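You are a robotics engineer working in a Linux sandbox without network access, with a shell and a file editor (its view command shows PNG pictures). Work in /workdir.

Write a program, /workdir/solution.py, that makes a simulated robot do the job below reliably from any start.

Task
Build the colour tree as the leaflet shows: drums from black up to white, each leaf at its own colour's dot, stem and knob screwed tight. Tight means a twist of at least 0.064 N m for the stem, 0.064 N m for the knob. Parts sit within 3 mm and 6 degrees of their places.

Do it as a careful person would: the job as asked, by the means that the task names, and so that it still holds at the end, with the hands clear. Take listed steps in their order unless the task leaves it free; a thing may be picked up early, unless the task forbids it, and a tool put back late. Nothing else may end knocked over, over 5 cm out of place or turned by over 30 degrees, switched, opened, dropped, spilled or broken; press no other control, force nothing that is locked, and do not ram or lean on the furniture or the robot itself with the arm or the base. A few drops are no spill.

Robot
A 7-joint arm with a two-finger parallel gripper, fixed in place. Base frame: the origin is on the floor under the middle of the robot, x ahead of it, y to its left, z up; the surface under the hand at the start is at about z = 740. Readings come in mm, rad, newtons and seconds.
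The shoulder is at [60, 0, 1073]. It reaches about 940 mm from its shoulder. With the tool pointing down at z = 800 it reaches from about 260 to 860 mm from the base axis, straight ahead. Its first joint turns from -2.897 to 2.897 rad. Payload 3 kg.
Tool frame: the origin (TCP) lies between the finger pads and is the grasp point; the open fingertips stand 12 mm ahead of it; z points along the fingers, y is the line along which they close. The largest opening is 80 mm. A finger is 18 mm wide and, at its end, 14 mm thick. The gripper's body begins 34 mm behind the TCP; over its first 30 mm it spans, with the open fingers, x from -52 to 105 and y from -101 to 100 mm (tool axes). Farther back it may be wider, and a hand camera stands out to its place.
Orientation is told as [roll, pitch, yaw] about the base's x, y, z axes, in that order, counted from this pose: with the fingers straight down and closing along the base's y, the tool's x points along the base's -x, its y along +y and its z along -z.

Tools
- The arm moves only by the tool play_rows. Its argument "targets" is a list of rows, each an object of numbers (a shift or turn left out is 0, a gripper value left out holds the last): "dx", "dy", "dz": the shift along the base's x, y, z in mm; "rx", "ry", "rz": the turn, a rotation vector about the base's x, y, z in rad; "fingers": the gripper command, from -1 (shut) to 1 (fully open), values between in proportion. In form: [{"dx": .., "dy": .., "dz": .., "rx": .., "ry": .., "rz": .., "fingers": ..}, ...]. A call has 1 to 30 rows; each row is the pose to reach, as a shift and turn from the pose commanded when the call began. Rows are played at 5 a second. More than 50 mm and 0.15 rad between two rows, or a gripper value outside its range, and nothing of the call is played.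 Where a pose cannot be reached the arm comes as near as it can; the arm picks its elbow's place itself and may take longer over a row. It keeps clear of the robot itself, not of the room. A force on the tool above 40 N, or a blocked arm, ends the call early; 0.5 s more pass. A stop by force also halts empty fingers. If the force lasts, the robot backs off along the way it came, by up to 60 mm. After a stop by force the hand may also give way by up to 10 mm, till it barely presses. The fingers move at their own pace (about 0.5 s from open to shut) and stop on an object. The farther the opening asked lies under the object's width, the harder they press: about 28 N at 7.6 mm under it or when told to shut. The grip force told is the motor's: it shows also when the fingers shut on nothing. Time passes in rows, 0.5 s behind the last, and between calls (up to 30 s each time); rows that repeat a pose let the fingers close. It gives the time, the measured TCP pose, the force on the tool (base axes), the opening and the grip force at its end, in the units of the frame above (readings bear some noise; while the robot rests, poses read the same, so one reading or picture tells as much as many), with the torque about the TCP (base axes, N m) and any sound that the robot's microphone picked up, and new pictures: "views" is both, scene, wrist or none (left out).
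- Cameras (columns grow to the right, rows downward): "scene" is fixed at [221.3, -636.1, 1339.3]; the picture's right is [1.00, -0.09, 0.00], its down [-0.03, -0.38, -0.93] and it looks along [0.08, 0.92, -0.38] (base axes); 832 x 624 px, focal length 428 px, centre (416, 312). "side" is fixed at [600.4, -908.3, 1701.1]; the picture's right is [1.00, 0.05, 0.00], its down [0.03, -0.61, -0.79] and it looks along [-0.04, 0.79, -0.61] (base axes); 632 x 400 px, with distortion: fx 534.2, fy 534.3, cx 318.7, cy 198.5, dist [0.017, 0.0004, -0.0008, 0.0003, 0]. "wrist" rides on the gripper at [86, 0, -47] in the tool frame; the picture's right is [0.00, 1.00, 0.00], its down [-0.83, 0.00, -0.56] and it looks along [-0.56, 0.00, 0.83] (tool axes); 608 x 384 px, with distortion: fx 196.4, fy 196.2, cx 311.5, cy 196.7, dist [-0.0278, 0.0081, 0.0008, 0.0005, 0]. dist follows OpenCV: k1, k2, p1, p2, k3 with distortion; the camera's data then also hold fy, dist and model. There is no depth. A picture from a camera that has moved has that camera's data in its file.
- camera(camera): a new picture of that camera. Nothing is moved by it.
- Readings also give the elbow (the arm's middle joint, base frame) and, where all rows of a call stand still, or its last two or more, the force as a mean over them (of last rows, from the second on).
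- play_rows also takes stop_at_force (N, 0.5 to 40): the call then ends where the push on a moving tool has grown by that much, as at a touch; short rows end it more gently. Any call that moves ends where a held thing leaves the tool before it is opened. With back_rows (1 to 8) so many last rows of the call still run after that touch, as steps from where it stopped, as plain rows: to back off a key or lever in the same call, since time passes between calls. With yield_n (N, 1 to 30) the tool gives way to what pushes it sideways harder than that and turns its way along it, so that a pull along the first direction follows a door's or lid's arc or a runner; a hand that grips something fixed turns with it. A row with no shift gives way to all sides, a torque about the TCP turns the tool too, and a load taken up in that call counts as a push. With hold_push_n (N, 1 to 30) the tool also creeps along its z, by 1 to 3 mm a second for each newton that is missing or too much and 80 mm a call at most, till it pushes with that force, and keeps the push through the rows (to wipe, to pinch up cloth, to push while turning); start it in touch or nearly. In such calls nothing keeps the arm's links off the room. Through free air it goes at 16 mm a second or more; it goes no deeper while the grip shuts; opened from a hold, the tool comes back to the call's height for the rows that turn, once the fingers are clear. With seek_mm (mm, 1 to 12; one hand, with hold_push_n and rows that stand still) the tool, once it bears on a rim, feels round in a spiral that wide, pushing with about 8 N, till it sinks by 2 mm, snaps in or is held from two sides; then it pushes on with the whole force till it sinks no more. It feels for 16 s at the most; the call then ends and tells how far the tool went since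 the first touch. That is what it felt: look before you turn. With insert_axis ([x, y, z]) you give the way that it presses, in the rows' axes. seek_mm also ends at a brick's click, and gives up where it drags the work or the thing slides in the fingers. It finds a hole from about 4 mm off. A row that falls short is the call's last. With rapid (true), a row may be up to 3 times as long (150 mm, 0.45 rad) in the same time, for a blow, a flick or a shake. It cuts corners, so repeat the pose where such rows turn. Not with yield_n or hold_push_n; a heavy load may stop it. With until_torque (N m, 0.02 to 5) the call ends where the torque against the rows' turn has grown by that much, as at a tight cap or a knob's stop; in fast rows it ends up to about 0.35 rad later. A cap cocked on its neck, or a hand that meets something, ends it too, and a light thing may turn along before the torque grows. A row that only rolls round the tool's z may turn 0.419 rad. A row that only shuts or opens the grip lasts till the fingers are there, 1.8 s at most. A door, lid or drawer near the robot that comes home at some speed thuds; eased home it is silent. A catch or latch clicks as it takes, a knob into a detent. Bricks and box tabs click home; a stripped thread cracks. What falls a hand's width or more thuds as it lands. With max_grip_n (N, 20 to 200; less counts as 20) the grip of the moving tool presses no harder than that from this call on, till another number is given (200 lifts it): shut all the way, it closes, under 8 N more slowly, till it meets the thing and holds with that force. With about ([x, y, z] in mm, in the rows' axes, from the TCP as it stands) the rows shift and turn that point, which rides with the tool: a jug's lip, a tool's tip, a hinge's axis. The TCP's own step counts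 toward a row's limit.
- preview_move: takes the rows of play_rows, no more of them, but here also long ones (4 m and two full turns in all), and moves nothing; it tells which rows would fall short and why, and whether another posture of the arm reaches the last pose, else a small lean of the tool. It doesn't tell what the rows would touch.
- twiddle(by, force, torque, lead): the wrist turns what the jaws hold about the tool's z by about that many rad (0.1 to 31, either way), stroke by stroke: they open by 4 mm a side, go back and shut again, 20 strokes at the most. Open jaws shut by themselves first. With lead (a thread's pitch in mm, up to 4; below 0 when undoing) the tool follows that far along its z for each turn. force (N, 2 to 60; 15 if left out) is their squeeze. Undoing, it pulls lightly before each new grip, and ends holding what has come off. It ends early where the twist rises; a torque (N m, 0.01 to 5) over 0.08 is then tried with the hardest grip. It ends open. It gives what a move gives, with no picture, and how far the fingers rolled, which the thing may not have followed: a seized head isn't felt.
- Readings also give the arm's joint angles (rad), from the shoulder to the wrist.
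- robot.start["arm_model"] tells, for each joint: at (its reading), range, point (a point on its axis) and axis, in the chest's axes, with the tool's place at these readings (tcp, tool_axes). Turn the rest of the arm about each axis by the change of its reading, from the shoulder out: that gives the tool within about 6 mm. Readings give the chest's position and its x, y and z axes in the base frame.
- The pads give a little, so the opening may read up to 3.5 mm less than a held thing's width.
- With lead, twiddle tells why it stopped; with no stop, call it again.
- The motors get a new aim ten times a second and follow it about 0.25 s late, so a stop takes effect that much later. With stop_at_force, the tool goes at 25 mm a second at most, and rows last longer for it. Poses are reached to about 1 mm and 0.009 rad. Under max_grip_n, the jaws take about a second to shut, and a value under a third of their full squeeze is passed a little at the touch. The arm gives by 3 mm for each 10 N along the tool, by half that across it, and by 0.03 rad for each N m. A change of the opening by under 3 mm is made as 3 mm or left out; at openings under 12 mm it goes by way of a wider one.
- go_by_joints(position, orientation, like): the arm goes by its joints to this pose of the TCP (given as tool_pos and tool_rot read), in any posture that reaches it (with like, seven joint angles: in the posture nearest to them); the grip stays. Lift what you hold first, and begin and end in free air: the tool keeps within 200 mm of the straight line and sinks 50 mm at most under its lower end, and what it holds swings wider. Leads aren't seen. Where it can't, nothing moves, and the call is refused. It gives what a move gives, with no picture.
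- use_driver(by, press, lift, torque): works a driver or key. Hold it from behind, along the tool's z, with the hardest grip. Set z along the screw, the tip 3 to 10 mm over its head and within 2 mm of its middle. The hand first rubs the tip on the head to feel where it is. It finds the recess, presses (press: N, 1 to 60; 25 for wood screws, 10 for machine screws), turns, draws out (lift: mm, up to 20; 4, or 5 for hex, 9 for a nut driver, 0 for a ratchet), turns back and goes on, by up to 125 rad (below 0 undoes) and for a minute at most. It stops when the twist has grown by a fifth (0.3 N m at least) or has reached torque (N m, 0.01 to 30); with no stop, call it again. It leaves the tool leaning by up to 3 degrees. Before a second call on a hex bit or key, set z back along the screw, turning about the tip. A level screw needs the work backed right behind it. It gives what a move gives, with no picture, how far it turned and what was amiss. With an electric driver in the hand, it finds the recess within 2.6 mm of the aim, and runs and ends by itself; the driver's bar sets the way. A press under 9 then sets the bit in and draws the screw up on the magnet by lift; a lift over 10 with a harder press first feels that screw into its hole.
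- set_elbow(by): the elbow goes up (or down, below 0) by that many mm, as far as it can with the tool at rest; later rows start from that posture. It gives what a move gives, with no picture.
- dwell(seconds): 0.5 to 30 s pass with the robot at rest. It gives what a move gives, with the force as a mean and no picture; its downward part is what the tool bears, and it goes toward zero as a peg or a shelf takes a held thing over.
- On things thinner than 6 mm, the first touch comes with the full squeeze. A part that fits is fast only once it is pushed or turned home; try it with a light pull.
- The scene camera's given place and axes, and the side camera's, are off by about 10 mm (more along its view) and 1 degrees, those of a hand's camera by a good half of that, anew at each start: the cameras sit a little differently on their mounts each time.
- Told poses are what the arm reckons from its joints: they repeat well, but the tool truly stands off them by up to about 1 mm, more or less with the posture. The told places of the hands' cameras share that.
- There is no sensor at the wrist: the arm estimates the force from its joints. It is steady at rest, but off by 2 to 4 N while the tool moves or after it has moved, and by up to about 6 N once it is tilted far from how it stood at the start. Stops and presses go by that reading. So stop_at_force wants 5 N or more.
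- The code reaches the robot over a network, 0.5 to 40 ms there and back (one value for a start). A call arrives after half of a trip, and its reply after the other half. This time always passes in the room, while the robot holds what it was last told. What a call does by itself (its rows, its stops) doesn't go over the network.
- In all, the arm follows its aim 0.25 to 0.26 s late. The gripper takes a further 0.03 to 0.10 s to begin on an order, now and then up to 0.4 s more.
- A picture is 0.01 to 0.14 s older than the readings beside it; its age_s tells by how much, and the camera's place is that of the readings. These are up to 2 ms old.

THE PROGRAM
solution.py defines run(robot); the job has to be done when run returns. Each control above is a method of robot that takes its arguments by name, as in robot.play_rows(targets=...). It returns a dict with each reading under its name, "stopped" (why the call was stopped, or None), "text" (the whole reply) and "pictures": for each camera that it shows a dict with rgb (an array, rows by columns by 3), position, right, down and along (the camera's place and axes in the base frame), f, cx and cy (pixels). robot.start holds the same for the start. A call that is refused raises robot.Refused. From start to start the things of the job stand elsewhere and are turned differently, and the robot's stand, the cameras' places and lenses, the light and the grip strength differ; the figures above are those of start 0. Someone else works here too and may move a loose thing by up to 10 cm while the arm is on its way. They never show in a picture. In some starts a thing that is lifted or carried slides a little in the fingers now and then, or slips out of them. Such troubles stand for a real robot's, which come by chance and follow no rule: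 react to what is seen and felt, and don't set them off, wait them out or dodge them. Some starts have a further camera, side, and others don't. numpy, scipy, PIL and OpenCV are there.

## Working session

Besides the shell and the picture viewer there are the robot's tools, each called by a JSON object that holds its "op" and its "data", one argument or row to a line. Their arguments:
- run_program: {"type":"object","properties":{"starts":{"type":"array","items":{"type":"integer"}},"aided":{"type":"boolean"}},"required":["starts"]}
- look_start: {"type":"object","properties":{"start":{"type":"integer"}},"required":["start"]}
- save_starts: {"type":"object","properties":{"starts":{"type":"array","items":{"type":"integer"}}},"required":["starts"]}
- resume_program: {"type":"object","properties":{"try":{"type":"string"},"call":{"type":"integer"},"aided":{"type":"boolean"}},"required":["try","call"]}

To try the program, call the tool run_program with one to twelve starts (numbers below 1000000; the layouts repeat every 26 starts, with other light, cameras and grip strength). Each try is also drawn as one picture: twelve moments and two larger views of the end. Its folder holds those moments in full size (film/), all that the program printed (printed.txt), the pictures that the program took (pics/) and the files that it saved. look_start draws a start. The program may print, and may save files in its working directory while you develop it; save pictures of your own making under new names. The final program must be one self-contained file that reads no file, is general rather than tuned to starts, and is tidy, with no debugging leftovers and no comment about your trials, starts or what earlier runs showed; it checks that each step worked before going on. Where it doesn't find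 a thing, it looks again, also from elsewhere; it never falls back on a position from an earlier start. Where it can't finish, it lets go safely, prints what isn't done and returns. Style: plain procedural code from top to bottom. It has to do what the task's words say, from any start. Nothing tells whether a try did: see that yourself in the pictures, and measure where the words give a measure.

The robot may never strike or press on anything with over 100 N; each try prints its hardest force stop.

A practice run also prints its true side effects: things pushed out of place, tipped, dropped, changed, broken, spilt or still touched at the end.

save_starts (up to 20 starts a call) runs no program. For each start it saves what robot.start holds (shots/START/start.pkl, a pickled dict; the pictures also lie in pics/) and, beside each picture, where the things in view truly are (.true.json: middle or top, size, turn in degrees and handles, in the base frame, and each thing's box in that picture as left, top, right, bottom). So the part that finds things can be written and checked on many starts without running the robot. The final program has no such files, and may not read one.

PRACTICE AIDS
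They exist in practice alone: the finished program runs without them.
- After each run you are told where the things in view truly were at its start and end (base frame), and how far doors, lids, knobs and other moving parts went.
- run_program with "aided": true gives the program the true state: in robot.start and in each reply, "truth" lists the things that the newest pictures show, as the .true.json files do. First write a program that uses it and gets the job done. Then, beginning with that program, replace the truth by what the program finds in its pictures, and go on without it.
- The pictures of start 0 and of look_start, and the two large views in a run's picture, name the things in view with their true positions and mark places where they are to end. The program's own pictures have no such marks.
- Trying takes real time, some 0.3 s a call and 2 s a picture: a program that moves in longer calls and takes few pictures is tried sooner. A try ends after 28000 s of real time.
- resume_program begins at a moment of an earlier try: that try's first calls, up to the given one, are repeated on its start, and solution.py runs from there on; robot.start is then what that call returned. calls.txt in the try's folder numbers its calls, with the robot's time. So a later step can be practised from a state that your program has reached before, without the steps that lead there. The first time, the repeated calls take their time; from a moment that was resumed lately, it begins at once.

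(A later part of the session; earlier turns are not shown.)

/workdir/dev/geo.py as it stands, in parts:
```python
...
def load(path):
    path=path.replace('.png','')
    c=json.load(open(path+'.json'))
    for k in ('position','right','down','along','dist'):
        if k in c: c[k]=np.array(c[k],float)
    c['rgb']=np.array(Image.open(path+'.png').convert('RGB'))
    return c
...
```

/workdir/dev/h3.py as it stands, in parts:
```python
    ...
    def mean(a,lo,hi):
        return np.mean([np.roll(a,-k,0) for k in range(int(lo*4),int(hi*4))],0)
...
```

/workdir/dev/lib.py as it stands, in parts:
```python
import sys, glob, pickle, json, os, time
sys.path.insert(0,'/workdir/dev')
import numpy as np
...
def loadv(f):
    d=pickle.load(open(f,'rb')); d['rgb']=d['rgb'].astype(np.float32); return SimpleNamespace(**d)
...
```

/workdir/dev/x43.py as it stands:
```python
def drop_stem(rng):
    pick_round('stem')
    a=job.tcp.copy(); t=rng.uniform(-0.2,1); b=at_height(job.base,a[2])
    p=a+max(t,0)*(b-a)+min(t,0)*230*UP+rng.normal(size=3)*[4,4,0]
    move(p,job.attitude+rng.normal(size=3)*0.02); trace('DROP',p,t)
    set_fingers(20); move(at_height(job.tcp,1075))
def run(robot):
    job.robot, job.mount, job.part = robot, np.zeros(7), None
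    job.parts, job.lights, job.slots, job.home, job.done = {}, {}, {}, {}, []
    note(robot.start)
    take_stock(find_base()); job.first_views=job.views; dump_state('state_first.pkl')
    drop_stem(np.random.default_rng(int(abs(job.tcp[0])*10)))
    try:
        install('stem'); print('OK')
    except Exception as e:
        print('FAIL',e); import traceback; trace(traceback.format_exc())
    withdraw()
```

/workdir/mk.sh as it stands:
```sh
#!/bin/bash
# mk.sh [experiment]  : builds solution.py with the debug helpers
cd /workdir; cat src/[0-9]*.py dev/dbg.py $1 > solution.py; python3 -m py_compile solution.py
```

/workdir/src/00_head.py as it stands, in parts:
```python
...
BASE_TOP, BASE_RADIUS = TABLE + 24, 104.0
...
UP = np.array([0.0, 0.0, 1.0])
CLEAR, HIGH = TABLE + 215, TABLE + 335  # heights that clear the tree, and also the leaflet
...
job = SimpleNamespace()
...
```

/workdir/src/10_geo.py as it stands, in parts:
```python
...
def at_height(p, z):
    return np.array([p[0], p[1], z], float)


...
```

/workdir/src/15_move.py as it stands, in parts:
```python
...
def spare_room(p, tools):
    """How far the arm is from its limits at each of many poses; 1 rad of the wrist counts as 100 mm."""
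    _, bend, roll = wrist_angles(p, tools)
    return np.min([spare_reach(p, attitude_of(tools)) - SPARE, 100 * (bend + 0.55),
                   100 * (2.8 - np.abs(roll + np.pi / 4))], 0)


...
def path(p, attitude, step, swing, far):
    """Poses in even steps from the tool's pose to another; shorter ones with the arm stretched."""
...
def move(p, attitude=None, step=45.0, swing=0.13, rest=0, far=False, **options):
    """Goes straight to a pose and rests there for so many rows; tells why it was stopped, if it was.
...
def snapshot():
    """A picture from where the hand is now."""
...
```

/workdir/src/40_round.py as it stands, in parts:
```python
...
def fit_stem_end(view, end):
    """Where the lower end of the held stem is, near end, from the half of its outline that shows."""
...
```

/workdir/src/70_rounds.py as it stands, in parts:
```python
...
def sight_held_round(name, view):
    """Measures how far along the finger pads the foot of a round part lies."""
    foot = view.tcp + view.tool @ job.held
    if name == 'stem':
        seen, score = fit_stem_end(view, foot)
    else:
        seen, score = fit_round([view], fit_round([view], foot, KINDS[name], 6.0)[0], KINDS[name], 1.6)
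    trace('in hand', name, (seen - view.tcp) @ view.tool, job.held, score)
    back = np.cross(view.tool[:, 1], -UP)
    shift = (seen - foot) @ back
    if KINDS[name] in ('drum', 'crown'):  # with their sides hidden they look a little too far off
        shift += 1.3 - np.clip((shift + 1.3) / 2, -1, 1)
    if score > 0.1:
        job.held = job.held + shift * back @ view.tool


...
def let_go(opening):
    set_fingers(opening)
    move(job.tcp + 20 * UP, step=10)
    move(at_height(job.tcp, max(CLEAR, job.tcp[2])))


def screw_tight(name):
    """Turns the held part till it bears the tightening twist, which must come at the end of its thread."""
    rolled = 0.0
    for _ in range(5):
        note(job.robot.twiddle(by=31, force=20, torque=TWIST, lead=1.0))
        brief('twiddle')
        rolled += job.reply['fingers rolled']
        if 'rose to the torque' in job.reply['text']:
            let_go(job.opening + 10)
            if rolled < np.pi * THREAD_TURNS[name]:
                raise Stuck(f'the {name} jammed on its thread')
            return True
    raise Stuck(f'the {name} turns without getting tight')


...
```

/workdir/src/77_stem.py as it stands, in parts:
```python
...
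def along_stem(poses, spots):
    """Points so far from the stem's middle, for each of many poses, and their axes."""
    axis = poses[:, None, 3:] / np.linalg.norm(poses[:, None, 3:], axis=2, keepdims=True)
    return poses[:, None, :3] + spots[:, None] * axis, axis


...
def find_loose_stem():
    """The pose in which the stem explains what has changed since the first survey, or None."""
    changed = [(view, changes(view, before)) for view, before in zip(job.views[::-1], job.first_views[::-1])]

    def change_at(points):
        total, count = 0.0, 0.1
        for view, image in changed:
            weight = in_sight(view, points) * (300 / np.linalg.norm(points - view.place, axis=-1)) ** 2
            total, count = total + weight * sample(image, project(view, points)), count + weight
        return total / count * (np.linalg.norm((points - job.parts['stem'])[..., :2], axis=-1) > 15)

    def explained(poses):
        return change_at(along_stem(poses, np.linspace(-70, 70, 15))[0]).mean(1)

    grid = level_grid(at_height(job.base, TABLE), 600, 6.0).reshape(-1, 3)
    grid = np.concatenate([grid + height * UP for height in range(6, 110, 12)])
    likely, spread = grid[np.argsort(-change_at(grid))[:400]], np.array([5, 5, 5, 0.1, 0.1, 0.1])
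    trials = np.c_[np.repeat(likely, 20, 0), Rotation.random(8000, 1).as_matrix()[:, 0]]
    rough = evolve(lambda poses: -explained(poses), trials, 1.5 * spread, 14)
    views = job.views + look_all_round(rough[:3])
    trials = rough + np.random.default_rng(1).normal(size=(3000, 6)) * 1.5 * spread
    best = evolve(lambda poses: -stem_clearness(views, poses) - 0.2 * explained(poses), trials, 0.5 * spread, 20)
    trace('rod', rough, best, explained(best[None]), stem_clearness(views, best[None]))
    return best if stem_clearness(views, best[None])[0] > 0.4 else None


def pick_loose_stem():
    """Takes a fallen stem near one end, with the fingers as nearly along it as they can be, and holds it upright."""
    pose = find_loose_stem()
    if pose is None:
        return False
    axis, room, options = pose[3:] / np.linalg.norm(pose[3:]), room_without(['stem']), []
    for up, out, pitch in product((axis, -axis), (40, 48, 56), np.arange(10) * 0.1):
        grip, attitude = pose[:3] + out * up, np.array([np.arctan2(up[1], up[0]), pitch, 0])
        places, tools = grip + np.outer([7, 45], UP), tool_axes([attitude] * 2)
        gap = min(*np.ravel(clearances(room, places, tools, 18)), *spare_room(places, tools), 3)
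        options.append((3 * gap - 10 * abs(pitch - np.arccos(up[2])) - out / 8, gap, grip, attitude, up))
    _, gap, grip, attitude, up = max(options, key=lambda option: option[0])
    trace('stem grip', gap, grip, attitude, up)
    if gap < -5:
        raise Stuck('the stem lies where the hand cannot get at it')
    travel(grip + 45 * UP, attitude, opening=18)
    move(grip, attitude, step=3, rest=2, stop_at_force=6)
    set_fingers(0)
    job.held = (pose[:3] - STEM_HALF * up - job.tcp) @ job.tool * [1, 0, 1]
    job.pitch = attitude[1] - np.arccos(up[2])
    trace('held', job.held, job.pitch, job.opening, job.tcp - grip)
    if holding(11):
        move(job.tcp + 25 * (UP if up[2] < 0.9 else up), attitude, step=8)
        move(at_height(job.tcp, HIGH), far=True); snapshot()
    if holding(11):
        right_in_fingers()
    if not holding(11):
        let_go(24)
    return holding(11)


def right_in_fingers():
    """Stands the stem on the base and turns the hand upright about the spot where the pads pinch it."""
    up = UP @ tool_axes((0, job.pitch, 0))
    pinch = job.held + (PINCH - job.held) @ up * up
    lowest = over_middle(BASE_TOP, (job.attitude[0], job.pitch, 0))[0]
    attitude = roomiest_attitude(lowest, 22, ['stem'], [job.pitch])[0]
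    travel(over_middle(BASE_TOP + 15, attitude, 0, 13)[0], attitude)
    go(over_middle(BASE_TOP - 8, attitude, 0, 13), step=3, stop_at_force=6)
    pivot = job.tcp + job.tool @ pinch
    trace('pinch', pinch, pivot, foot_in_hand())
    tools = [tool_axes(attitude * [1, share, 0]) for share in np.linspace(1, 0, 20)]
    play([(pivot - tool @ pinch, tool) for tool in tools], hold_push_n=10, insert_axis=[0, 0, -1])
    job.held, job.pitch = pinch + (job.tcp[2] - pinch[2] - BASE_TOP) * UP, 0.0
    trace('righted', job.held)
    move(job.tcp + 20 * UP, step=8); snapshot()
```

{"op": "run_program", "data": {
  "starts": [107,110,111,112,114,115,113,116]
}}

```text
start 107: the program ran to its end; ended at 484 s after 169 calls; force stops 0; side effects: none; picture: runs/053_start107/film.png
truly, at the start (base frame, mm): red colour leaf middle [738.0, 218.0, 813.0], turned -168.0 degrees; orange colour leaf middle [325.0, 528.0, 813.0], turned -145.0 degrees; yellow colour leaf middle [754.0, 143.0, 813.0], turned -168.0 degrees; lime colour leaf middle [390.0, 434.0, 813.0], turned -145.0 degrees; green colour leaf middle [303.0, 559.0, 813.0], turned -145.0 degrees; teal colour leaf middle [754.0, 182.0, 813.0], turned -168.0 degrees; light blue colour leaf middle [368.0, 465.0, 813.0], turned -145.0 degrees; dark blue colour leaf middle [761.0, 106.0, 813.0], turned -168.0 degrees; purple colour leaf middle [731.0, 255.0, 813.0], turned -168.0 degrees; pink colour leaf middle [347.0, 496.0, 813.0], turned -145.0 degrees; black drum middle [680.0, 56.0, 752.0], turned 91.0 degrees; dark grey drum middle [360.0, 264.0, 752.0], turned -29.0 degrees; mid grey drum middle [132.0, 454.0, 752.0], turned 118.0 degrees; pale grey drum middle [549.0, 35.0, 752.0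], turned -178.0 degrees; white drum middle [296.0, 375.0, 752.0], turned -100.0 degrees; crown disc middle [782.0, -124.0, 747.0], turned 23.0 degrees
truly, at the end (base frame, mm): red colour leaf middle [738.0, 218.0, 813.0], turned -168.0 degrees; orange colour leaf middle [325.0, 528.0, 813.0], turned -145.0 degrees; yellow colour leaf middle [754.0, 143.0, 813.0], turned -168.0 degrees; lime colour leaf middle [390.0, 434.0, 813.0], turned -145.0 degrees; green colour leaf middle [303.0, 559.0, 813.0], turned -145.0 degrees; teal colour leaf middle [754.0, 182.0, 813.0], turned -168.0 degrees; light blue colour leaf middle [368.0, 465.0, 813.0], turned -145.0 degrees; dark blue colour leaf middle [761.0, 106.0, 813.0], turned -168.0 degrees; purple colour leaf middle [731.0, 255.0, 813.0], turned -168.0 degrees; pink colour leaf middle [347.0, 496.0, 813.0], turned -145.0 degrees; black drum middle [680.0, 56.0, 752.0], turned 91.0 degrees; dark grey drum middle [360.0, 264.0, 752.0], turned -29.0 degrees; mid grey drum middle [132.0, 454.0, 752.0], turned 118.0 degrees; pale grey drum middle [549.0, 35.0, 752.0], turned -178.0 degrees; white drum middle [296.0, 375.0, 752.0], turned -100.0 degrees; crown disc middle [782.0, -124.0, 747.0], turned 23.0 degrees
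OK

start 110: the program ran to its end; ended at 769 s after 290 calls; force stops 1, the hardest at 40 N; side effects: none; picture: runs/053_start110/film.png
truly, at the start (base frame, mm): red colour leaf middle [750.0, 237.0, 813.0], turned -123.0 degrees; orange colour leaf middle [406.0, 584.0, 813.0], turned -141.0 degrees; yellow colour leaf middle [814.0, 196.0, 813.0], turned -123.0 degrees; lime colour leaf middle [477.0, 495.0, 813.0], turned -141.0 degrees; green colour leaf middle [382.0, 613.0, 813.0], turned -141.0 degrees; teal colour leaf middle [787.0, 223.0, 813.0], turned -123.0 degrees; light blue colour leaf middle [454.0, 524.0, 813.0], turned -141.0 degrees; dark blue colour leaf middle [846.0, 175.0, 813.0], turned -123.0 degrees; purple colour leaf middle [718.0, 258.0, 813.0], turned -123.0 degrees; pink colour leaf middle [430.0, 554.0, 813.0], turned -141.0 degrees; black drum middle [624.0, 142.0, 752.0], turned 66.0 degrees; dark grey drum middle [255.0, 422.0, 752.0], turned 113.0 degrees; mid grey drum middle [163.0, 502.0, 752.0], turned -40.0 degrees; pale grey drum middle [471.0, 196.0, 752.0], turned -37.0 degrees; white drum middle [283.0, 493.0, 752.0], turned 105.0 degrees; crown disc middle [727.0, 95.0, 747.0], turned 176.0 degrees
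truly, at the end (base frame, mm): red colour leaf middle [750.0, 237.0, 813.0], turned -123.0 degrees; orange colour leaf middle [405.0, 585.0, 813.0], turned -142.0 degrees; yellow colour leaf middle [814.0, 196.0, 813.0], turned -123.0 degrees; lime colour leaf middle [476.0, 495.0, 813.0], turned -142.0 degrees; green colour leaf middle [382.0, 614.0, 813.0], turned -142.0 degrees; teal colour leaf middle [787.0, 223.0, 813.0], turned -123.0 degrees; light blue colour leaf middle [453.0, 525.0, 813.0], turned -142.0 degrees; dark blue colour leaf middle [846.0, 175.0, 813.0], turned -123.0 degrees; purple colour leaf middle [718.0, 258.0, 813.0], turned -123.0 degrees; pink colour leaf middle [429.0, 555.0, 813.0], turned -142.0 degrees; black drum middle [624.0, 142.0, 752.0], turned 66.0 degrees; dark grey drum middle [245.0, 430.0, 752.0], turned 112.0 degrees; mid grey drum middle [163.0, 502.0, 752.0], turned -40.0 degrees; pale grey drum middle [471.0, 196.0, 752.0], turned -37.0 degrees; white drum middle [282.0, 494.0, 752.0], turned 105.0 degrees; crown disc middle [727.0, 95.0, 747.0], turned 176.0 degrees
OK

start 111: the program ran to its end; ended at 804 s after 384 calls; force stops 0; side effects: none; picture: runs/053_start111/film.png
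truly, at the start (base frame, mm): red colour leaf middle [786.0, 225.0, 813.0], turned -138.0 degrees; orange colour leaf middle [438.0, 682.0, 813.0], turned -148.0 degrees; yellow colour leaf middle [836.0, 168.0, 813.0], turned -138.0 degrees; lime colour leaf middle [498.0, 585.0, 813.0], turned -148.0 degrees; green colour leaf middle [418.0, 714.0, 813.0], turned -148.0 degrees; teal colour leaf middle [817.0, 202.0, 813.0], turned -138.0 degrees; light blue colour leaf middle [478.0, 618.0, 813.0], turned -148.0 degrees; dark blue colour leaf middle [862.0, 140.0, 813.0], turned -138.0 degrees; purple colour leaf middle [761.0, 254.0, 813.0], turned -138.0 degrees; pink colour leaf middle [458.0, 650.0, 813.0], turned -148.0 degrees; black drum middle [644.0, 101.0, 752.0], turned 104.0 degrees; dark grey drum middle [407.0, 312.0, 752.0], turned -163.0 degrees; mid grey drum middle [214.0, 617.0, 752.0], turned -115.0 degrees; pale grey drum middle [689.0, 195.0, 752.0], turned 3.0 degrees; white drum middle [388.0, 515.0, 752.0], turned -13.0 degrees; crown disc middle [760.0, 70.0, 747.0], turned -162.0 degrees
truly, at the end (base frame, mm): red colour leaf middle [786.0, 225.0, 813.0], turned -138.0 degrees; orange colour leaf middle [438.0, 682.0, 813.0], turned -148.0 degrees; yellow colour leaf middle [836.0, 168.0, 813.0], turned -138.0 degrees; lime colour leaf middle [557.0, 621.0, 812.0], turned -148.0 degrees; green colour leaf middle [418.0, 714.0, 813.0], turned -148.0 degrees; teal colour leaf middle [817.0, 202.0, 813.0], turned -138.0 degrees; light blue colour leaf middle [478.0, 618.0, 813.0], turned -148.0 degrees; dark blue colour leaf middle [862.0, 140.0, 813.0], turned -138.0 degrees; purple colour leaf middle [761.0, 254.0, 813.0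], turned -138.0 degrees; pink colour leaf middle [473.0, 660.0, 788.0], turned 35.0 degrees; black drum middle [644.0, 101.0, 752.0], turned 104.0 degrees; dark grey drum middle [407.0, 312.0, 752.0], turned -163.0 degrees; mid grey drum middle [214.0, 617.0, 752.0], turned -115.0 degrees; pale grey drum middle [689.0, 195.0, 752.0], turned 3.0 degrees; white drum middle [379.0, 513.0, 752.0], turned -15.0 degrees; crown disc middle [760.0, 70.0, 747.0], turned -162.0 degrees
FAIL the stem turns without getting tight

start 112: the program ran to its end; ended at 691 s after 291 calls; force stops 0; side effects: none; picture: runs/053_start112/film.png
truly, at the start (base frame, mm): red colour leaf middle [830.0, 170.0, 813.0], turned -150.0 degrees; orange colour leaf middle [482.0, 554.0, 813.0], turned -132.0 degrees; yellow colour leaf middle [868.0, 105.0, 813.0], turned -150.0 degrees; lime colour leaf middle [567.0, 477.0, 813.0], turned -132.0 degrees; green colour leaf middle [454.0, 579.0, 813.0], turned -132.0 degrees; teal colour leaf middle [857.0, 142.0, 813.0], turned -150.0 degrees; light blue colour leaf middle [539.0, 503.0, 813.0], turned -132.0 degrees; dark blue colour leaf middle [887.0, 72.0, 813.0], turned -150.0 degrees; purple colour leaf middle [811.0, 203.0, 813.0], turned -150.0 degrees; pink colour leaf middle [511.0, 528.0, 813.0], turned -132.0 degrees; black drum middle [731.0, 68.0, 752.0], turned 55.0 degrees; dark grey drum middle [440.0, 300.0, 752.0], turned 58.0 degrees; mid grey drum middle [480.0, 371.0, 752.0], turned 108.0 degrees; pale grey drum middle [604.0, 133.0, 752.0], turned 170.0 degrees; white drum middle [380.0, 465.0, 752.0], turned -73.0 degrees; crown disc middle [801.0, -60.0, 747.0], turned -159.0 degrees
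truly, at the end (base frame, mm): red colour leaf middle [830.0, 170.0, 813.0], turned -150.0 degrees; orange colour leaf middle [482.0, 554.0, 813.0], turned -132.0 degrees; yellow colour leaf middle [868.0, 105.0, 813.0], turned -150.0 degrees; lime colour leaf middle [567.0, 477.0, 813.0], turned -132.0 degrees; green colour leaf middle [454.0, 579.0, 813.0], turned -132.0 degrees; teal colour leaf middle [857.0, 142.0, 813.0], turned -150.0 degrees; light blue colour leaf middle [539.0, 503.0, 813.0], turned -132.0 degrees; dark blue colour leaf middle [887.0, 72.0, 813.0], turned -150.0 degrees; purple colour leaf middle [811.0, 203.0, 813.0], turned -150.0 degrees; pink colour leaf middle [511.0, 528.0, 813.0], turned -132.0 degrees; black drum middle [731.0, 68.0, 752.0], turned 55.0 degrees; dark grey drum middle [440.0, 300.0, 752.0], turned 58.0 degrees; mid grey drum middle [480.0, 371.0, 752.0], turned 108.0 degrees; pale grey drum middle [604.0, 133.0, 752.0], turned 170.0 degrees; white drum middle [380.0, 465.0, 752.0], turned -73.0 degrees; crown disc middle [801.0, -60.0, 747.0], turned -159.0 degrees
OK

start 114: the program ran to its end; ended at 1172 s after 533 calls; force stops 1, the hardest at 40 N; side effects: none; picture: runs/053_start114/film.png
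truly, at the start (base frame, mm): red colour leaf middle [670.0, 143.0, 813.0], turned -152.0 degrees; orange colour leaf middle [326.0, 532.0, 813.0], turned -149.0 degrees; yellow colour leaf middle [706.0, 76.0, 813.0], turned -152.0 degrees; lime colour leaf middle [386.0, 435.0, 813.0], turned -149.0 degrees; green colour leaf middle [307.0, 565.0, 813.0], turned -149.0 degrees; teal colour leaf middle [695.0, 113.0, 813.0], turned -152.0 degrees; light blue colour leaf middle [366.0, 468.0, 813.0], turned -149.0 degrees; dark blue colour leaf middle [724.0, 42.0, 813.0], turned -152.0 degrees; purple colour leaf middle [652.0, 176.0, 813.0], turned -152.0 degrees; pink colour leaf middle [346.0, 500.0, 813.0], turned -149.0 degrees; black drum middle [531.0, -28.0, 752.0], turned 43.0 degrees; dark grey drum middle [300.0, 234.0, 752.0], turned -101.0 degrees; mid grey drum middle [237.0, 397.0, 752.0], turned 48.0 degrees; pale grey drum middle [462.0, 16.0, 752.0], turned 70.0 degrees; white drum middle [320.0, 326.0, 752.0], turned -103.0 degrees; crown disc middle [859.0, 30.0, 747.0], turned -64.0 degrees
truly, at the end (base frame, mm): red colour leaf middle [670.0, 143.0, 813.0], turned -152.0 degrees; orange colour leaf middle [326.0, 532.0, 813.0], turned -149.0 degrees; yellow colour leaf middle [706.0, 76.0, 813.0], turned -152.0 degrees; lime colour leaf middle [386.0, 435.0, 813.0], turned -149.0 degrees; green colour leaf middle [307.0, 565.0, 813.0], turned -149.0 degrees; teal colour leaf middle [695.0, 113.0, 813.0], turned -152.0 degrees; light blue colour leaf middle [373.0, 472.0, 813.0], turned -149.0 degrees; dark blue colour leaf middle [724.0, 42.0, 813.0], turned -152.0 degrees; purple colour leaf middle [652.0, 176.0, 813.0], turned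 -152.0 degrees; pink colour leaf middle [346.0, 500.0, 813.0], turned -149.0 degrees; black drum middle [531.0, -28.0, 752.0], turned 43.0 degrees; dark grey drum middle [300.0, 234.0, 752.0], turned -101.0 degrees; mid grey drum middle [237.0, 397.0, 752.0], turned 48.0 degrees; pale grey drum middle [462.0, 16.0, 752.0], turned 70.0 degrees; white drum middle [320.0, 326.0, 752.0], turned -103.0 degrees; crown disc middle [859.0, 30.0, 747.0], turned -64.0 degrees
FAIL the stem could not be picked up

start 115: the program ran to its end; ended at 386 s after 127 calls; force stops 1, the hardest at 40 N; side effects: none; picture: runs/053_start115/film.png
truly, at the start (base frame, mm): red colour leaf middle [749.0, 168.0, 813.0], turned -147.0 degrees; orange colour leaf middle [382.0, 585.0, 813.0], turned -140.0 degrees; yellow colour leaf middle [790.0, 104.0, 813.0], turned -147.0 degrees; lime colour leaf middle [456.0, 498.0, 813.0], turned -140.0 degrees; green colour leaf middle [358.0, 613.0, 813.0], turned -140.0 degrees; teal colour leaf middle [777.0, 141.0, 813.0], turned -147.0 degrees; light blue colour leaf middle [432.0, 527.0, 813.0], turned -140.0 degrees; dark blue colour leaf middle [811.0, 72.0, 813.0], turned -147.0 degrees; purple colour leaf middle [728.0, 200.0, 813.0], turned -147.0 degrees; pink colour leaf middle [407.0, 556.0, 813.0], turned -140.0 degrees; black drum middle [588.0, -44.0, 752.0], turned 8.0 degrees; dark grey drum middle [364.0, 201.0, 752.0], turned -2.0 degrees; mid grey drum middle [143.0, 477.0, 752.0], turned -32.0 degrees; pale grey drum middle [483.0, 148.0, 752.0], turned 129.0 degrees; white drum middle [273.0, 419.0, 752.0], turned 86.0 degrees; crown disc middle [569.0, 88.0, 747.0], turned 37.0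 degrees
truly, at the end (base frame, mm): red colour leaf middle [749.0, 168.0, 813.0], turned -147.0 degrees; orange colour leaf middle [382.0, 585.0, 813.0], turned -140.0 degrees; yellow colour leaf middle [790.0, 104.0, 813.0], turned -147.0 degrees; lime colour leaf middle [456.0, 498.0, 813.0], turned -140.0 degrees; green colour leaf middle [358.0, 613.0, 813.0], turned -140.0 degrees; teal colour leaf middle [777.0, 141.0, 813.0], turned -147.0 degrees; light blue colour leaf middle [432.0, 527.0, 813.0], turned -140.0 degrees; dark blue colour leaf middle [811.0, 72.0, 813.0], turned -147.0 degrees; purple colour leaf middle [728.0, 200.0, 813.0], turned -147.0 degrees; pink colour leaf middle [407.0, 556.0, 813.0], turned -140.0 degrees; black drum middle [588.0, -44.0, 752.0], turned 8.0 degrees; dark grey drum middle [364.0, 201.0, 752.0], turned -2.0 degrees; mid grey drum middle [143.0, 477.0, 752.0], turned -32.0 degrees; pale grey drum middle [483.0, 148.0, 752.0], turned 129.0 degrees; white drum middle [273.0, 419.0, 752.0], turned 86.0 degrees; crown disc middle [569.0, 88.0, 747.0], turned 37.0 degrees
OK

start 113: the program ran to its end; ended at 323 s after 152 calls; force stops 0; side effects: none; picture: runs/053_start113/film.png
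truly, at the start (base frame, mm): red colour leaf middle [796.0, 224.0, 813.0], turned -114.0 degrees; orange colour leaf middle [474.0, 605.0, 813.0], turned -106.0 degrees; yellow colour leaf middle [866.0, 193.0, 813.0], turned -114.0 degrees; lime colour leaf middle [583.0, 573.0, 813.0], turned -106.0 degrees; green colour leaf middle [437.0, 616.0, 813.0], turned -106.0 degrees; teal colour leaf middle [834.0, 216.0, 813.0], turned -114.0 degrees; light blue colour leaf middle [547.0, 584.0, 813.0], turned -106.0 degrees; dark blue colour leaf middle [900.0, 177.0, 813.0], turned -114.0 degrees; purple colour leaf middle [762.0, 240.0, 813.0], turned -114.0 degrees; pink colour leaf middle [510.0, 594.0, 813.0], turned -106.0 degrees; black drum middle [638.0, 112.0, 752.0], turned -136.0 degrees; dark grey drum middle [463.0, 455.0, 752.0], turned -98.0 degrees; mid grey drum middle [349.0, 442.0, 752.0], turned -98.0 degrees; pale grey drum middle [535.0, 141.0, 752.0], turned -173.0 degrees; white drum middle [426.0, 331.0, 752.0], turned -80.0 degrees; crown disc middle [726.0, 13.0, 747.0], turned -20.0 degrees
truly, at the end (base frame, mm): red colour leaf middle [796.0, 224.0, 813.0], turned -114.0 degrees; orange colour leaf middle [474.0, 605.0, 813.0], turned -106.0 degrees; yellow colour leaf middle [866.0, 193.0, 813.0], turned -114.0 degrees; lime colour leaf middle [583.0, 573.0, 813.0], turned -106.0 degrees; green colour leaf middle [437.0, 616.0, 813.0], turned -106.0 degrees; teal colour leaf middle [834.0, 216.0, 813.0], turned -114.0 degrees; light blue colour leaf middle [547.0, 584.0, 813.0], turned -106.0 degrees; dark blue colour leaf middle [900.0, 177.0, 813.0], turned -114.0 degrees; purple colour leaf middle [762.0, 240.0, 813.0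], turned -114.0 degrees; pink colour leaf middle [510.0, 594.0, 813.0], turned -106.0 degrees; black drum middle [638.0, 112.0, 752.0], turned -136.0 degrees; dark grey drum middle [467.0, 457.0, 752.0], turned -97.0 degrees; mid grey drum middle [347.0, 440.0, 752.0], turned -98.0 degrees; pale grey drum middle [535.0, 141.0, 752.0], turned -173.0 degrees; white drum middle [426.0, 331.0, 752.0], turned -80.0 degrees; crown disc middle [726.0, 13.0, 747.0], turned -20.0 degrees
FAIL the stem turns without getting tight

start 116: the program ran to its end; ended at 326 s after 141 calls; force stops 0; side effects: none; picture: runs/053_start116/film.png
truly, at the start (base frame, mm): red colour leaf middle [658.0, 238.0, 813.0], turned -106.0 degrees; orange colour leaf middle [314.0, 546.0, 813.0], turned -126.0 degrees; yellow colour leaf middle [731.0, 217.0, 813.0], turned -106.0 degrees; lime colour leaf middle [406.0, 480.0, 813.0], turned -126.0 degrees; green colour leaf middle [283.0, 568.0, 813.0], turned -126.0 degrees; teal colour leaf middle [697.0, 236.0, 813.0], turned -106.0 degrees; light blue colour leaf middle [376.0, 502.0, 813.0], turned -126.0 degrees; dark blue colour leaf middle [768.0, 207.0, 813.0], turned -106.0 degrees; purple colour leaf middle [622.0, 248.0, 813.0], turned -106.0 degrees; pink colour leaf middle [345.0, 524.0, 813.0], turned -126.0 degrees; black drum middle [443.0, 123.0, 752.0], turned 119.0 degrees; dark grey drum middle [303.0, 273.0, 752.0], turned -58.0 degrees; mid grey drum middle [123.0, 542.0, 752.0], turned 126.0 degrees; pale grey drum middle [546.0, 144.0, 752.0], turned -149.0 degrees; white drum middle [215.0, 407.0, 752.0], turned 39.0 degrees; crown disc middle [660.0, 48.0, 747.0], turned -8.0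 degrees
truly, at the end (base frame, mm): red colour leaf middle [658.0, 238.0, 813.0], turned -106.0 degrees; orange colour leaf middle [314.0, 546.0, 813.0], turned -125.0 degrees; yellow colour leaf middle [731.0, 217.0, 813.0], turned -106.0 degrees; lime colour leaf middle [406.0, 480.0, 813.0], turned -126.0 degrees; green colour leaf middle [283.0, 568.0, 813.0], turned -126.0 degrees; teal colour leaf middle [697.0, 236.0, 813.0], turned -106.0 degrees; light blue colour leaf middle [376.0, 502.0, 813.0], turned -126.0 degrees; dark blue colour leaf middle [768.0, 207.0, 813.0], turned -106.0 degrees; purple colour leaf middle [622.0, 248.0, 813.0], turned -106.0 degrees; pink colour leaf middle [345.0, 524.0, 813.0], turned -126.0 degrees; black drum middle [443.0, 123.0, 752.0], turned 119.0 degrees; dark grey drum middle [303.0, 273.0, 752.0], turned -58.0 degrees; mid grey drum middle [123.0, 542.0, 752.0], turned 126.0 degrees; pale grey drum middle [546.0, 144.0, 752.0], turned -149.0 degrees; white drum middle [215.0, 407.0, 752.0], turned 39.0 degrees; crown disc middle [660.0, 48.0, 747.0], turned -8.0 degrees
FAIL the stem lies where the hand cannot get at it
```

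```bash
cd /workdir && for r in runs/053*; do echo "== $r $(cat $r/printed.txt)"; grep "^DROP\|^rod\|^stem grip\|^held\|^righted\|^felt\|^in hand\|^twiddle\|Error" $r/log.txt | sed 's/time_s.*fingers rolled/rolled/' | cut -c1-150 | tail -n +2 | head -24; done
```

```text
== runs/053_start107 OK
DROP [ 169.924  565.784 1024.174] -0.048
held stem [  0.227   0.    129.099] 0.0
rod [404.496 -33.846 867.281  -0.08   -0.313  -1.072] [402.463 -11.597 883.758  -0.006  -0.003  -0.991] [0.829] [0.276]
held stem [  0.573   0.    129.499] 0.0
rod [151.878 553.534 856.044  -0.018   0.761  -1.552] [160.089 549.758 831.215   0.227   0.272  -1.7  ] [0.48] [0.642]
stem grip 3 [154.864 543.504 870.376] [-2.267  0.2    0.   ] [-0.131 -0.156  0.979]
held [ -0.606   0.    120.126] -0.005 11.3 [0.136 0.996 1.324]
righted [ -1.185   0.    124.2  ]
in hand stem [ -0.186   0.056 124.192] [ -1.185   0.    124.197] 0.489
felt stem 0 756.315 [-3.3, -0.1, -1.0] True
twiddle | rolled: 18.5; strokes: 7
twiddle | rolled: 7.697; strokes: 5; stopped: the twist at the wrist rose to the torque asked for
== runs/053_start110 OK
DROP [ 486.857  443.854 1034.8  ] 0.716
held stem [  0.3  -0.  129.3] 0.0
rod [296.211 446.425 740.993  -0.378  -1.119   0.035] [290.618 442.475 748.153  -0.633  -1.624   0.039] [0.931] [0.571]
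stem grip -2.031 [270.274 390.316 749.414] [-1.943  0.2    0.   ] [-0.363 -0.931  0.023]
held [126.638   0.     55.081] -1.348 0.0 [-0.474  0.084 25.786]
held stem [  0.402  -0.    128.397] 0.0
rod [294.318 438.789 733.832   0.338   0.945  -0.079] [290.784 442.596 747.98    0.357   0.922  -0.019] [0.942] [0.576]
stem grip -0.132 [270.588 390.375 749.037] [-1.94  0.1   0.  ] [-0.361 -0.933  0.019]
held [131.449   0.     42.281] -1.452 0.0 [ 0.012 -0.075 26.263]
held stem [  0.82    0.    128.799] 0.0
rod [287.535 436.031 753.043   0.517   1.25    0.05 ] [290.139 441.783 748.293   0.484   1.238  -0.016] [0.936] [0.594]
stem grip 1.665 [269.741 389.635 748.972] [-1.944  0.2    0.   ] [-0.364 -0.931  0.012]
held [126.552   0.     53.441] -1.359 0.0 [-0.141  0.365 25.328]
held stem [ -0.068  -0.    128.801] 0.0
rod [290.499 428.255 740.108  -0.423  -0.903   0.028] [290.503 441.363 748.58   -0.373  -0.946   0.011] [0.938] [0.577]
stem grip 3 [269.962 389.269 749.202] [-1.946  0.4    0.   ] [-0.367 -0.93   0.011]
held [121.029  -0.     60.288] -1.16 11.2 [ 0.538 -0.169  6.898]
righted [  2.695   0.    139.4  ]
in hand stem [  3.079   0.231 139.592] [  2.696   0.001 139.591] 0.458
felt stem 0 763.676 [0.9, 0.2, 2.0] True
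in hand stem [  3.762   0.514 139.577] [  3.079   0.001 139.592] 0.465
felt stem 0 756.379 [1.8, -1.3, 0.4] True
twiddle | rolled: 21.468; strokes: 8
twiddle | rolled: 3.229; strokes: 4; stopped: the twist at the wrist rose to the torque asked for
== runs/053_start111 FAIL the stem turns without getting tight
DROP [ 417.671  475.839 1035.5  ] 0.411
held stem [ -0.134   0.    128.9  ] 0.0
rod [441.043 540.59  762.252   0.463   1.019   0.286] [445.473 548.225 767.35    0.653   1.23    0.431] [0.937] [0.601]
stem grip -3.056 [427.559 514.476 755.512] [-2.059  0.7    0.   ] [-0.448 -0.844 -0.296]
held [97.636 -0.    61.41 ] -1.171 0.0 [-0.259 -0.376 18.488]
held stem [  0.207  -0.    128.6  ] 0.0
rod [449.796 539.364 764.49   -0.493  -0.858  -0.274] [452.75  545.032 768.135  -0.654  -1.067  -0.376] [0.931] [0.583]
stem grip 0.279 [428.718 505.85  754.307] [-2.121  0.7    0.   ] [-0.501 -0.816 -0.288]
held [112.886  -0.     54.765] -1.163 10.9 [ 0.282 -0.25   5.993]
righted [  3.256   0.    129.9  ]
in hand stem [-11.556  -3.421 129.902] [  3.257  -0.    129.988] 0.206
felt stem 0 764.203 [-2.2, 0.1, 3.8] True
in hand stem [ -8.56    0.494 130.153] [-11.556  -0.    129.885] 0.36
felt stem 0 763.272 [-0.6, 1.1, 3.2] True
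in hand stem [ -7.531  -0.993 130.231] [ -8.56   -0.    130.152] 0.387
felt stem 0 763.152 [-2.4, -0.6, 3.6] True
in hand stem [ -5.64   -0.205 129.892] [ -7.505  -0.002 129.784] 0.385
felt stem 0 763.689 [-1.5, 1.5, 2.2] True
in hand stem [ -1.491   0.277 130.057] [ -5.64   -0.002 129.893] 0.345
felt stem 0 762.934 [-0.9, 0.5, 4.0] True
in hand stem [ -2.148  -0.3   130.049] [ -1.491  -0.002 130.059] 0.387
felt stem 0 762.834 [-1.7, 1.4, 3.0] True
in hand stem [ -0.764  -0.268 129.208] [ -2.131  -0.005 129.184] 0.359
felt stem 1.5 763.59 [-2.9, -0.5, 2.6] True
== runs/053_start112 OK
DROP [ 661.006  318.504 1034.7  ] 0.991
held stem [  0.411  -0.    128.599] 0.0
rod [569.913 379.705 774.252  -0.855   0.833  -0.433] [575.687 376.809 770.738  -0.987   0.983  -0.461] [0.963] [0.705]
stem grip 3 [602.594 350.013 783.307] [-0.783  0.9    0.   ] [ 0.673 -0.67   0.314]
held [ 41.167  -0.    112.16 ] -0.351 11.4 [ 0.606 -0.013  0.193]
righted [  3.009   0.    115.2  ]
in hand stem [ 12.402   3.745 114.6  ] [  3.009   0.    114.6  ] 0.182
felt stem 0 766.334 [-2.6, -1.4, -0.4] True
in hand stem [ 21.356   2.495 113.611] [ 12.402  -0.    114.6  ] 0.169
felt stem 0 767.1 [-1.3, -2.3, 0.8] True
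in hand stem [ 34.392   1.733 111.147] [ 21.356  -0.    113.611] 0.212
felt stem 0 767.47 [-1.9, -1.1, -0.4] True
in hand stem [ 40.067   0.601 113.124] [ 35.436  -0.017 114.545] 0.371
felt stem 0 763.886 [-1.9, -2.7, -0.7] True
in hand stem [ 41.711   0.348 112.546] [ 40.068  -0.017 113.128] 0.422
felt stem 0 763.374 [-2.3, -3.2, 0.2] True
in hand stem [ 41.01   -0.432 112.803] [ 41.711  -0.017 112.547] 0.48
felt stem 0 763.371 [-0.3, -1.7, 1.8] True
in hand stem [ 41.28    0.226 112.571] [ 40.967  -0.017 112.684] 0.458
felt stem 1.5 763.801 [-1.1, -0.5, 0.1] True
in hand stem [ 41.198   0.189 112.601] [ 41.28   -0.017 112.57 ] 0.468
felt stem 1.5 763.301 [-1.0, -2.8, 0.1] True
in hand stem [ 42.686  -0.311 112.053] [ 41.198  -0.017 112.6  ] 0.435
felt stem 1.5 763.393 [-1.6, -3.2, 3.4] True
== runs/053_start113 FAIL the stem turns without getting tight
DROP [ 312.971  539.424 1035.3  ] 0.078
held stem [  0.295   0.    129.   ] 0.0
rod [389.116 437.323 752.443  -0.806   0.778   0.116] [380.749 444.326 748.266  -0.958   0.991  -0.011] [0.934] [0.586]
stem grip 3 [408.549 415.566 748.578] [-0.802  0.8    0.   ] [ 0.695 -0.719  0.008]
held [77.702  0.    89.954] -0.763 11.0 [-0.349  0.134  6.122]
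righted [  1.088   0.    118.5  ]
in hand stem [ 11.098  -1.693 117.7  ] [  1.088   0.    117.7  ] 0.154
felt stem 0 764.579 [-1.6, -0.2, -1.7] True
in hand stem [ 19.568   1.002 116.944] [ 11.098   0.    117.7  ] 0.232
felt stem 0 764.432 [-1.1, 1.6, 1.6] True
in hand stem [ 22.506   0.178 116.457] [ 19.568  -0.    116.944] 0.282
felt stem 0 763.787 [-3.2, 2.1, -0.3] True
in hand stem [ 28.075   0.369 115.374] [ 22.504  -0.    116.445] 0.266
felt stem 0 763.559 [-1.8, 0.5, 1.1] True
in hand stem [ 31.289   0.812 114.591] [ 28.075  -0.    115.374] 0.392
felt stem 0 762.915 [-2.8, 2.2, -0.2] True
in hand stem [ 33.226  -0.464 114.063] [ 31.289  -0.    114.591] 0.428
felt stem 0 755.494 [-3.0, 1.2, -1.9] True
twiddle | rolled: 0.0; strokes: 0; stopped: the jaws are shut, and hold nothing
twiddle | rolled: 0.0; strokes: 0; stopped: the jaws are shut, and hold nothing
twiddle | rolled: 0.0; strokes: 0; stopped: the jaws are shut, and hold nothing
twiddle | rolled: 0.0; strokes: 0; stopped: the jaws are shut, and hold nothing
twiddle | rolled: 0.0; strokes: 0; stopped: the jaws are shut, and hold nothing
== runs/053_start114 FAIL the stem could not be picked up
DROP [ 345.062  462.349 1034.7  ] 0.443
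held stem [  0.556  -0.    128.8  ] 0.0
rod [287.819 146.875 876.395   0.235   0.281   0.992] [289.315 166.069 905.014   0.325   0.214   1.235] [0.938] [0.315]
held stem [ -0.135   0.    128.801] 0.0
rod [286.818 150.435 885.034   0.291   0.228   1.215] [297.333 169.065 892.826   0.342   0.061   1.26 ] [0.934] [0.334]
held stem [  0.127   0.    129.201] 0.0
rod [327.885 473.684 768.896  -0.95   -0.918   0.692] [348.586 485.658 767.894  -1.073  -0.789   0.154] [0.725] [0.492]
stem grip 2.001 [303.779 452.691 774.338] [-2.507  0.9    0.   ] [-0.8   -0.589  0.115]
held [ 69.442  -0.    115.176] -0.555 11.5 [ 1.021 -0.091  2.062]
righted [  2.945   0.    133.3  ]
in hand stem [ 17.209   3.341 133.288] [  2.945  -0.    133.194] 0.167
felt stem 0 764.402 [-0.3, -0.2, 2.1] True
in hand stem [ 24.532   0.498 132.332] [ 17.209   0.    133.294] 0.315
felt stem 0 763.618 [0.2, -0.1, 3.3] True
in hand stem [ 24.532  -0.    132.329] [ 24.532   0.    132.329] 0.47
felt stem 0 763.917 [-1.5, -0.3, 3.6] True
in hand stem [ 25.225   0.405 132.527] [ 24.591  -0.001 132.641] 0.441
felt stem 0 763.894 [0.1, 0.3, 1.9] True
in hand stem [ 25.56    0.493 132.465] [ 25.225  -0.001 132.527] 0.43
felt stem 0 763.593 [0.2, 0.1, 2.8] True
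in hand stem [ 26.272   0.351 132.327] [ 25.559  -0.001 132.464] 0.452
felt stem 0 763.591 [-1.0, 1.3, 4.8] True
in hand stem [ 26.551   0.352 131.858] [ 26.192  -0.003 131.929] 0.45
felt stem 1.5 763.897 [-0.3, -0.3, 2.0] True
== runs/053_start115 OK
DROP [ 291.583  500.151 1035.3  ] 0.173
held stem [ -0.158   0.    128.899] 0.0
rod [337.939 421.063 738.286   0.65   -0.971  -0.214] [335.856 415.764 746.48    0.526  -0.96    0.01 ] [0.956] [0.581]
stem grip 2.99 [355.079 380.688 746.86 ] [-1.069  0.8    0.   ] [ 0.481 -0.877  0.01 ]
held [76.81  -0.    91.855] -0.761 11.0 [ 0.621 -0.088  8.24 ]
righted [ -0.195   0.    124.   ]
in hand stem [  3.742  -0.245 124.109] [ -0.195  -0.    124.101] 0.398
felt stem 0 763.636 [-0.6, 1.3, 0.0] True
in hand stem [  4.631  -0.469 124.082] [  3.742  -0.    124.109] 0.463
felt stem 0 758.038 [-3.9, -3.2, 2.0] True
twiddle | rolled: 18.5; strokes: 7
twiddle | rolled: 6.37; strokes: 5; stopped: the twist at the wrist rose to the torque asked for
== runs/053_start116 FAIL the stem lies where the hand cannot get at it
DROP [ 320.525  596.521 1034.   ] 0.293
held stem [  0.677  -0.    129.098] 0.0
rod [228.532 321.379 877.493   0.093  -0.003  -0.962] [225.436 291.175 908.976  -0.082  -0.043  -1.056] [0.901] [0.298]
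held stem [  0.331  -0.    129.2  ] 0.0
rod [272.266 499.94  753.57    0.325   0.225   0.777] [288.538 515.413 764.708   0.303   0.476   0.211] [0.887] [0.533]
stem grip -15.321 [316.708 559.656 784.329] [1.004 0.8   0.   ] [0.503 0.79  0.35 ]
```

```bash
cd /workdir && python3 - <<'EOF'
import sys; sys.path.insert(0,'/workdir/dev'); from ed import *
sub('src/77_stem.py',"(40, 48, 56)","(50, 57)")
sub('src/77_stem.py',"*spare_room(places, tools), 3)","*spare_room(places, tools), 5)")
sub('src/77_stem.py'," - out / 8, gap",", gap")
sub('src/77_stem.py',"""        return change_at(along_stem(poses, np.linspace(-70, 70, 15))[0]).mean(1)
""","""        points = along_stem(poses, np.linspace(-70, 70, 15))[0]
        return change_at(points).mean(1) * (points[..., 2].min(1) < BASE_TOP + 15)
""")
sub('src/77_stem.py',"for height in range(6, 110, 12)","for height in range(6, 60, 12)")
sub('src/77_stem.py',"move(at_height(job.tcp, HIGH), far=True); snapshot()","move(at_height(job.tcp, HIGH), far=True)")
sub('src/77_stem.py',"    move(job.tcp + 20 * UP, step=8); snapshot()\n","    move(job.tcp + 20 * UP, step=8)\n")
sub('src/70_rounds.py',"""        seen, score = fit_stem_end(view, foot)
""","""        seen, score = max((fit_stem_end(view, foot + x * view.tool[:, 0] * [1, 1, 0]) for x in (-15, 0, 15, 30)),
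                          key=lambda option: option[1])
""")
sub('src/70_rounds.py',"""        rolled += job.reply['fingers rolled']
""","""        rolled += job.reply['fingers rolled']
        if job.opening < 1:
            let_go(40)
            return False
""")
EOF
cat > dev/t_stemend.py <<'EOF'
exec(open('/workdir/dev/lib.py').read())
import re
for r in sorted(glob.glob('/workdir/runs/0[45][23]_start*')):
    t=open(r+'/log.txt').read()
    if 'in hand stem' not in t: continue
    S=[f for f in glob.glob(r+'/state_*.pkl') if 'stem' in f or 'first' in f][0]; vars(job).update(pickle.load(open(S,'rb')))
    out=[]
    for m in list(re.finditer(r'in hand stem \[(.*?)\] \[(.*?)\] (\S+)',t))[:2]:
        n=int(re.findall(r'view (\d+)',t[:m.start()])[-1]); v=loadv(f'{r}/view{n:03d}.pkl'); held=np.array(m[2].split(),float)
        foot=v.tcp+v.tool@held
        o=[fit_stem_end(v,foot+x*v.tool[:,0]*[1,1,0]) for x in (-15,0,15,30)]
        out.append(' '.join('%5.1f/%.2f'%(((s-v.tcp)@v.tool)[0],q) for s,q in o))
    print(r[-12:],' || '.join(out))
EOF
python3 dev/t_stemend.py
```

```text
042_start100  -4.1/0.20   3.7/0.33   4.3/0.27  33.5/0.15
042_start101 -18.1/0.21   3.4/0.33   3.7/0.25  34.8/0.14
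/042_start92  -3.4/0.27  -0.3/0.43   5.7/0.27  27.1/0.20
/042_start93 -17.5/0.23   3.0/0.40   2.3/0.30  30.2/0.15
/042_start96  -0.3/0.25   2.9/0.42   2.4/0.33  25.8/0.20
/042_start97   0.2/0.23   3.5/0.38   3.4/0.29  28.2/0.19
/042_start98   0.5/0.22   3.9/0.43   3.7/0.33  25.8/0.20
/042_start99  -2.8/0.24   4.8/0.41   4.4/0.35  33.0/0.18 ||   0.1/0.24   8.8/0.39   8.6/0.35  38.9/0.18
043_start102  -3.0/0.22   0.4/0.45   3.2/0.27  26.4/0.19
043_start103  -5.3/0.19   4.0/0.38   4.5/0.29  28.4/0.15
043_start105 -17.9/0.23   4.4/0.43   4.0/0.34  30.0/0.17
043_start106  -0.6/0.22   3.2/0.39   3.0/0.30  33.1/0.16
043_start108 -17.2/0.23   3.4/0.39   3.3/0.30  28.4/0.18
043_start109  -2.1/0.25   0.9/0.46   2.8/0.32  34.2/0.16Traceback (most recent call last):
  File "/workdir/dev/t_stemend.py", line 6, in <module>
    S=[f for f in glob.glob(r+'/state_*.pkl') if 'stem' in f or 'first' in f][0]; vars(job).update(pickle.load(open(S,'rb')))
      ~~~~~~~~~~~~~~~~~~~~~~~~~~~~~~~~~~~~~~~~~~~~~~~~~~~~~~~~~~~~~~~~~~~~~~~^^^
IndexError: list index out of range
```

```bash
cd /workdir && python3 - <<'EOF'
import sys; sys.path.insert(0,'/workdir/dev'); from ed import *
sub('src/70_rounds.py',"""        seen, score = max((fit_stem_end(view, foot + x * view.tool[:, 0] * [1, 1, 0]) for x in (-15, 0, 15, 30)),
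                          key=lambda option: option[1])
""","""        seen, score = fit_stem_end(view, foot)
""")
sub('src/77_stem.py',"hold_push_n=10","hold_push_n=13")
EOF
./mk.sh "dev/x43.py"; cat sm.sh
```

```text
#!/bin/bash
# sm.sh NNN : short summary of a batch
for r in runs/$1_*; do echo "$r: $(tail -n 3 $r/printed.txt | tr '\n' ' ' | cut -c1-200)"; python3 - $r <<'P'
import sys,re,numpy as np
L=open(sys.argv[1]+'/log.txt').read().split('\n'); out=[]; now=''; c={}
for l in L:
    if l.startswith('====='): now=l[6:].rsplit(' ',1)[0]; c={}
    for k,lim in (('felt',1),('probe',1),('stock',0),('plan',0),('short',0),('twiddle',3)):
        if l.startswith(k) and now:
            c[k]=c.get(k,0)+1
            if c[k]>lim: out.append(f'{now}:{k}')
    if l.startswith('slid') and abs(float(l.split()[-1]))>1.6: out.append(f'{now}:slid{float(l.split()[-1]):.1f}')
    if 'left the tool' in l: out.append(f'{now}:LOST@'+re.findall(r'\[([^\]]*)\]',l)[0])
from itertools import groupby
print('   ',', '.join(k+(f'x{n}' if (n:=len(list(g)))>1 else '') for k,g in groupby(out)))
P
done
```

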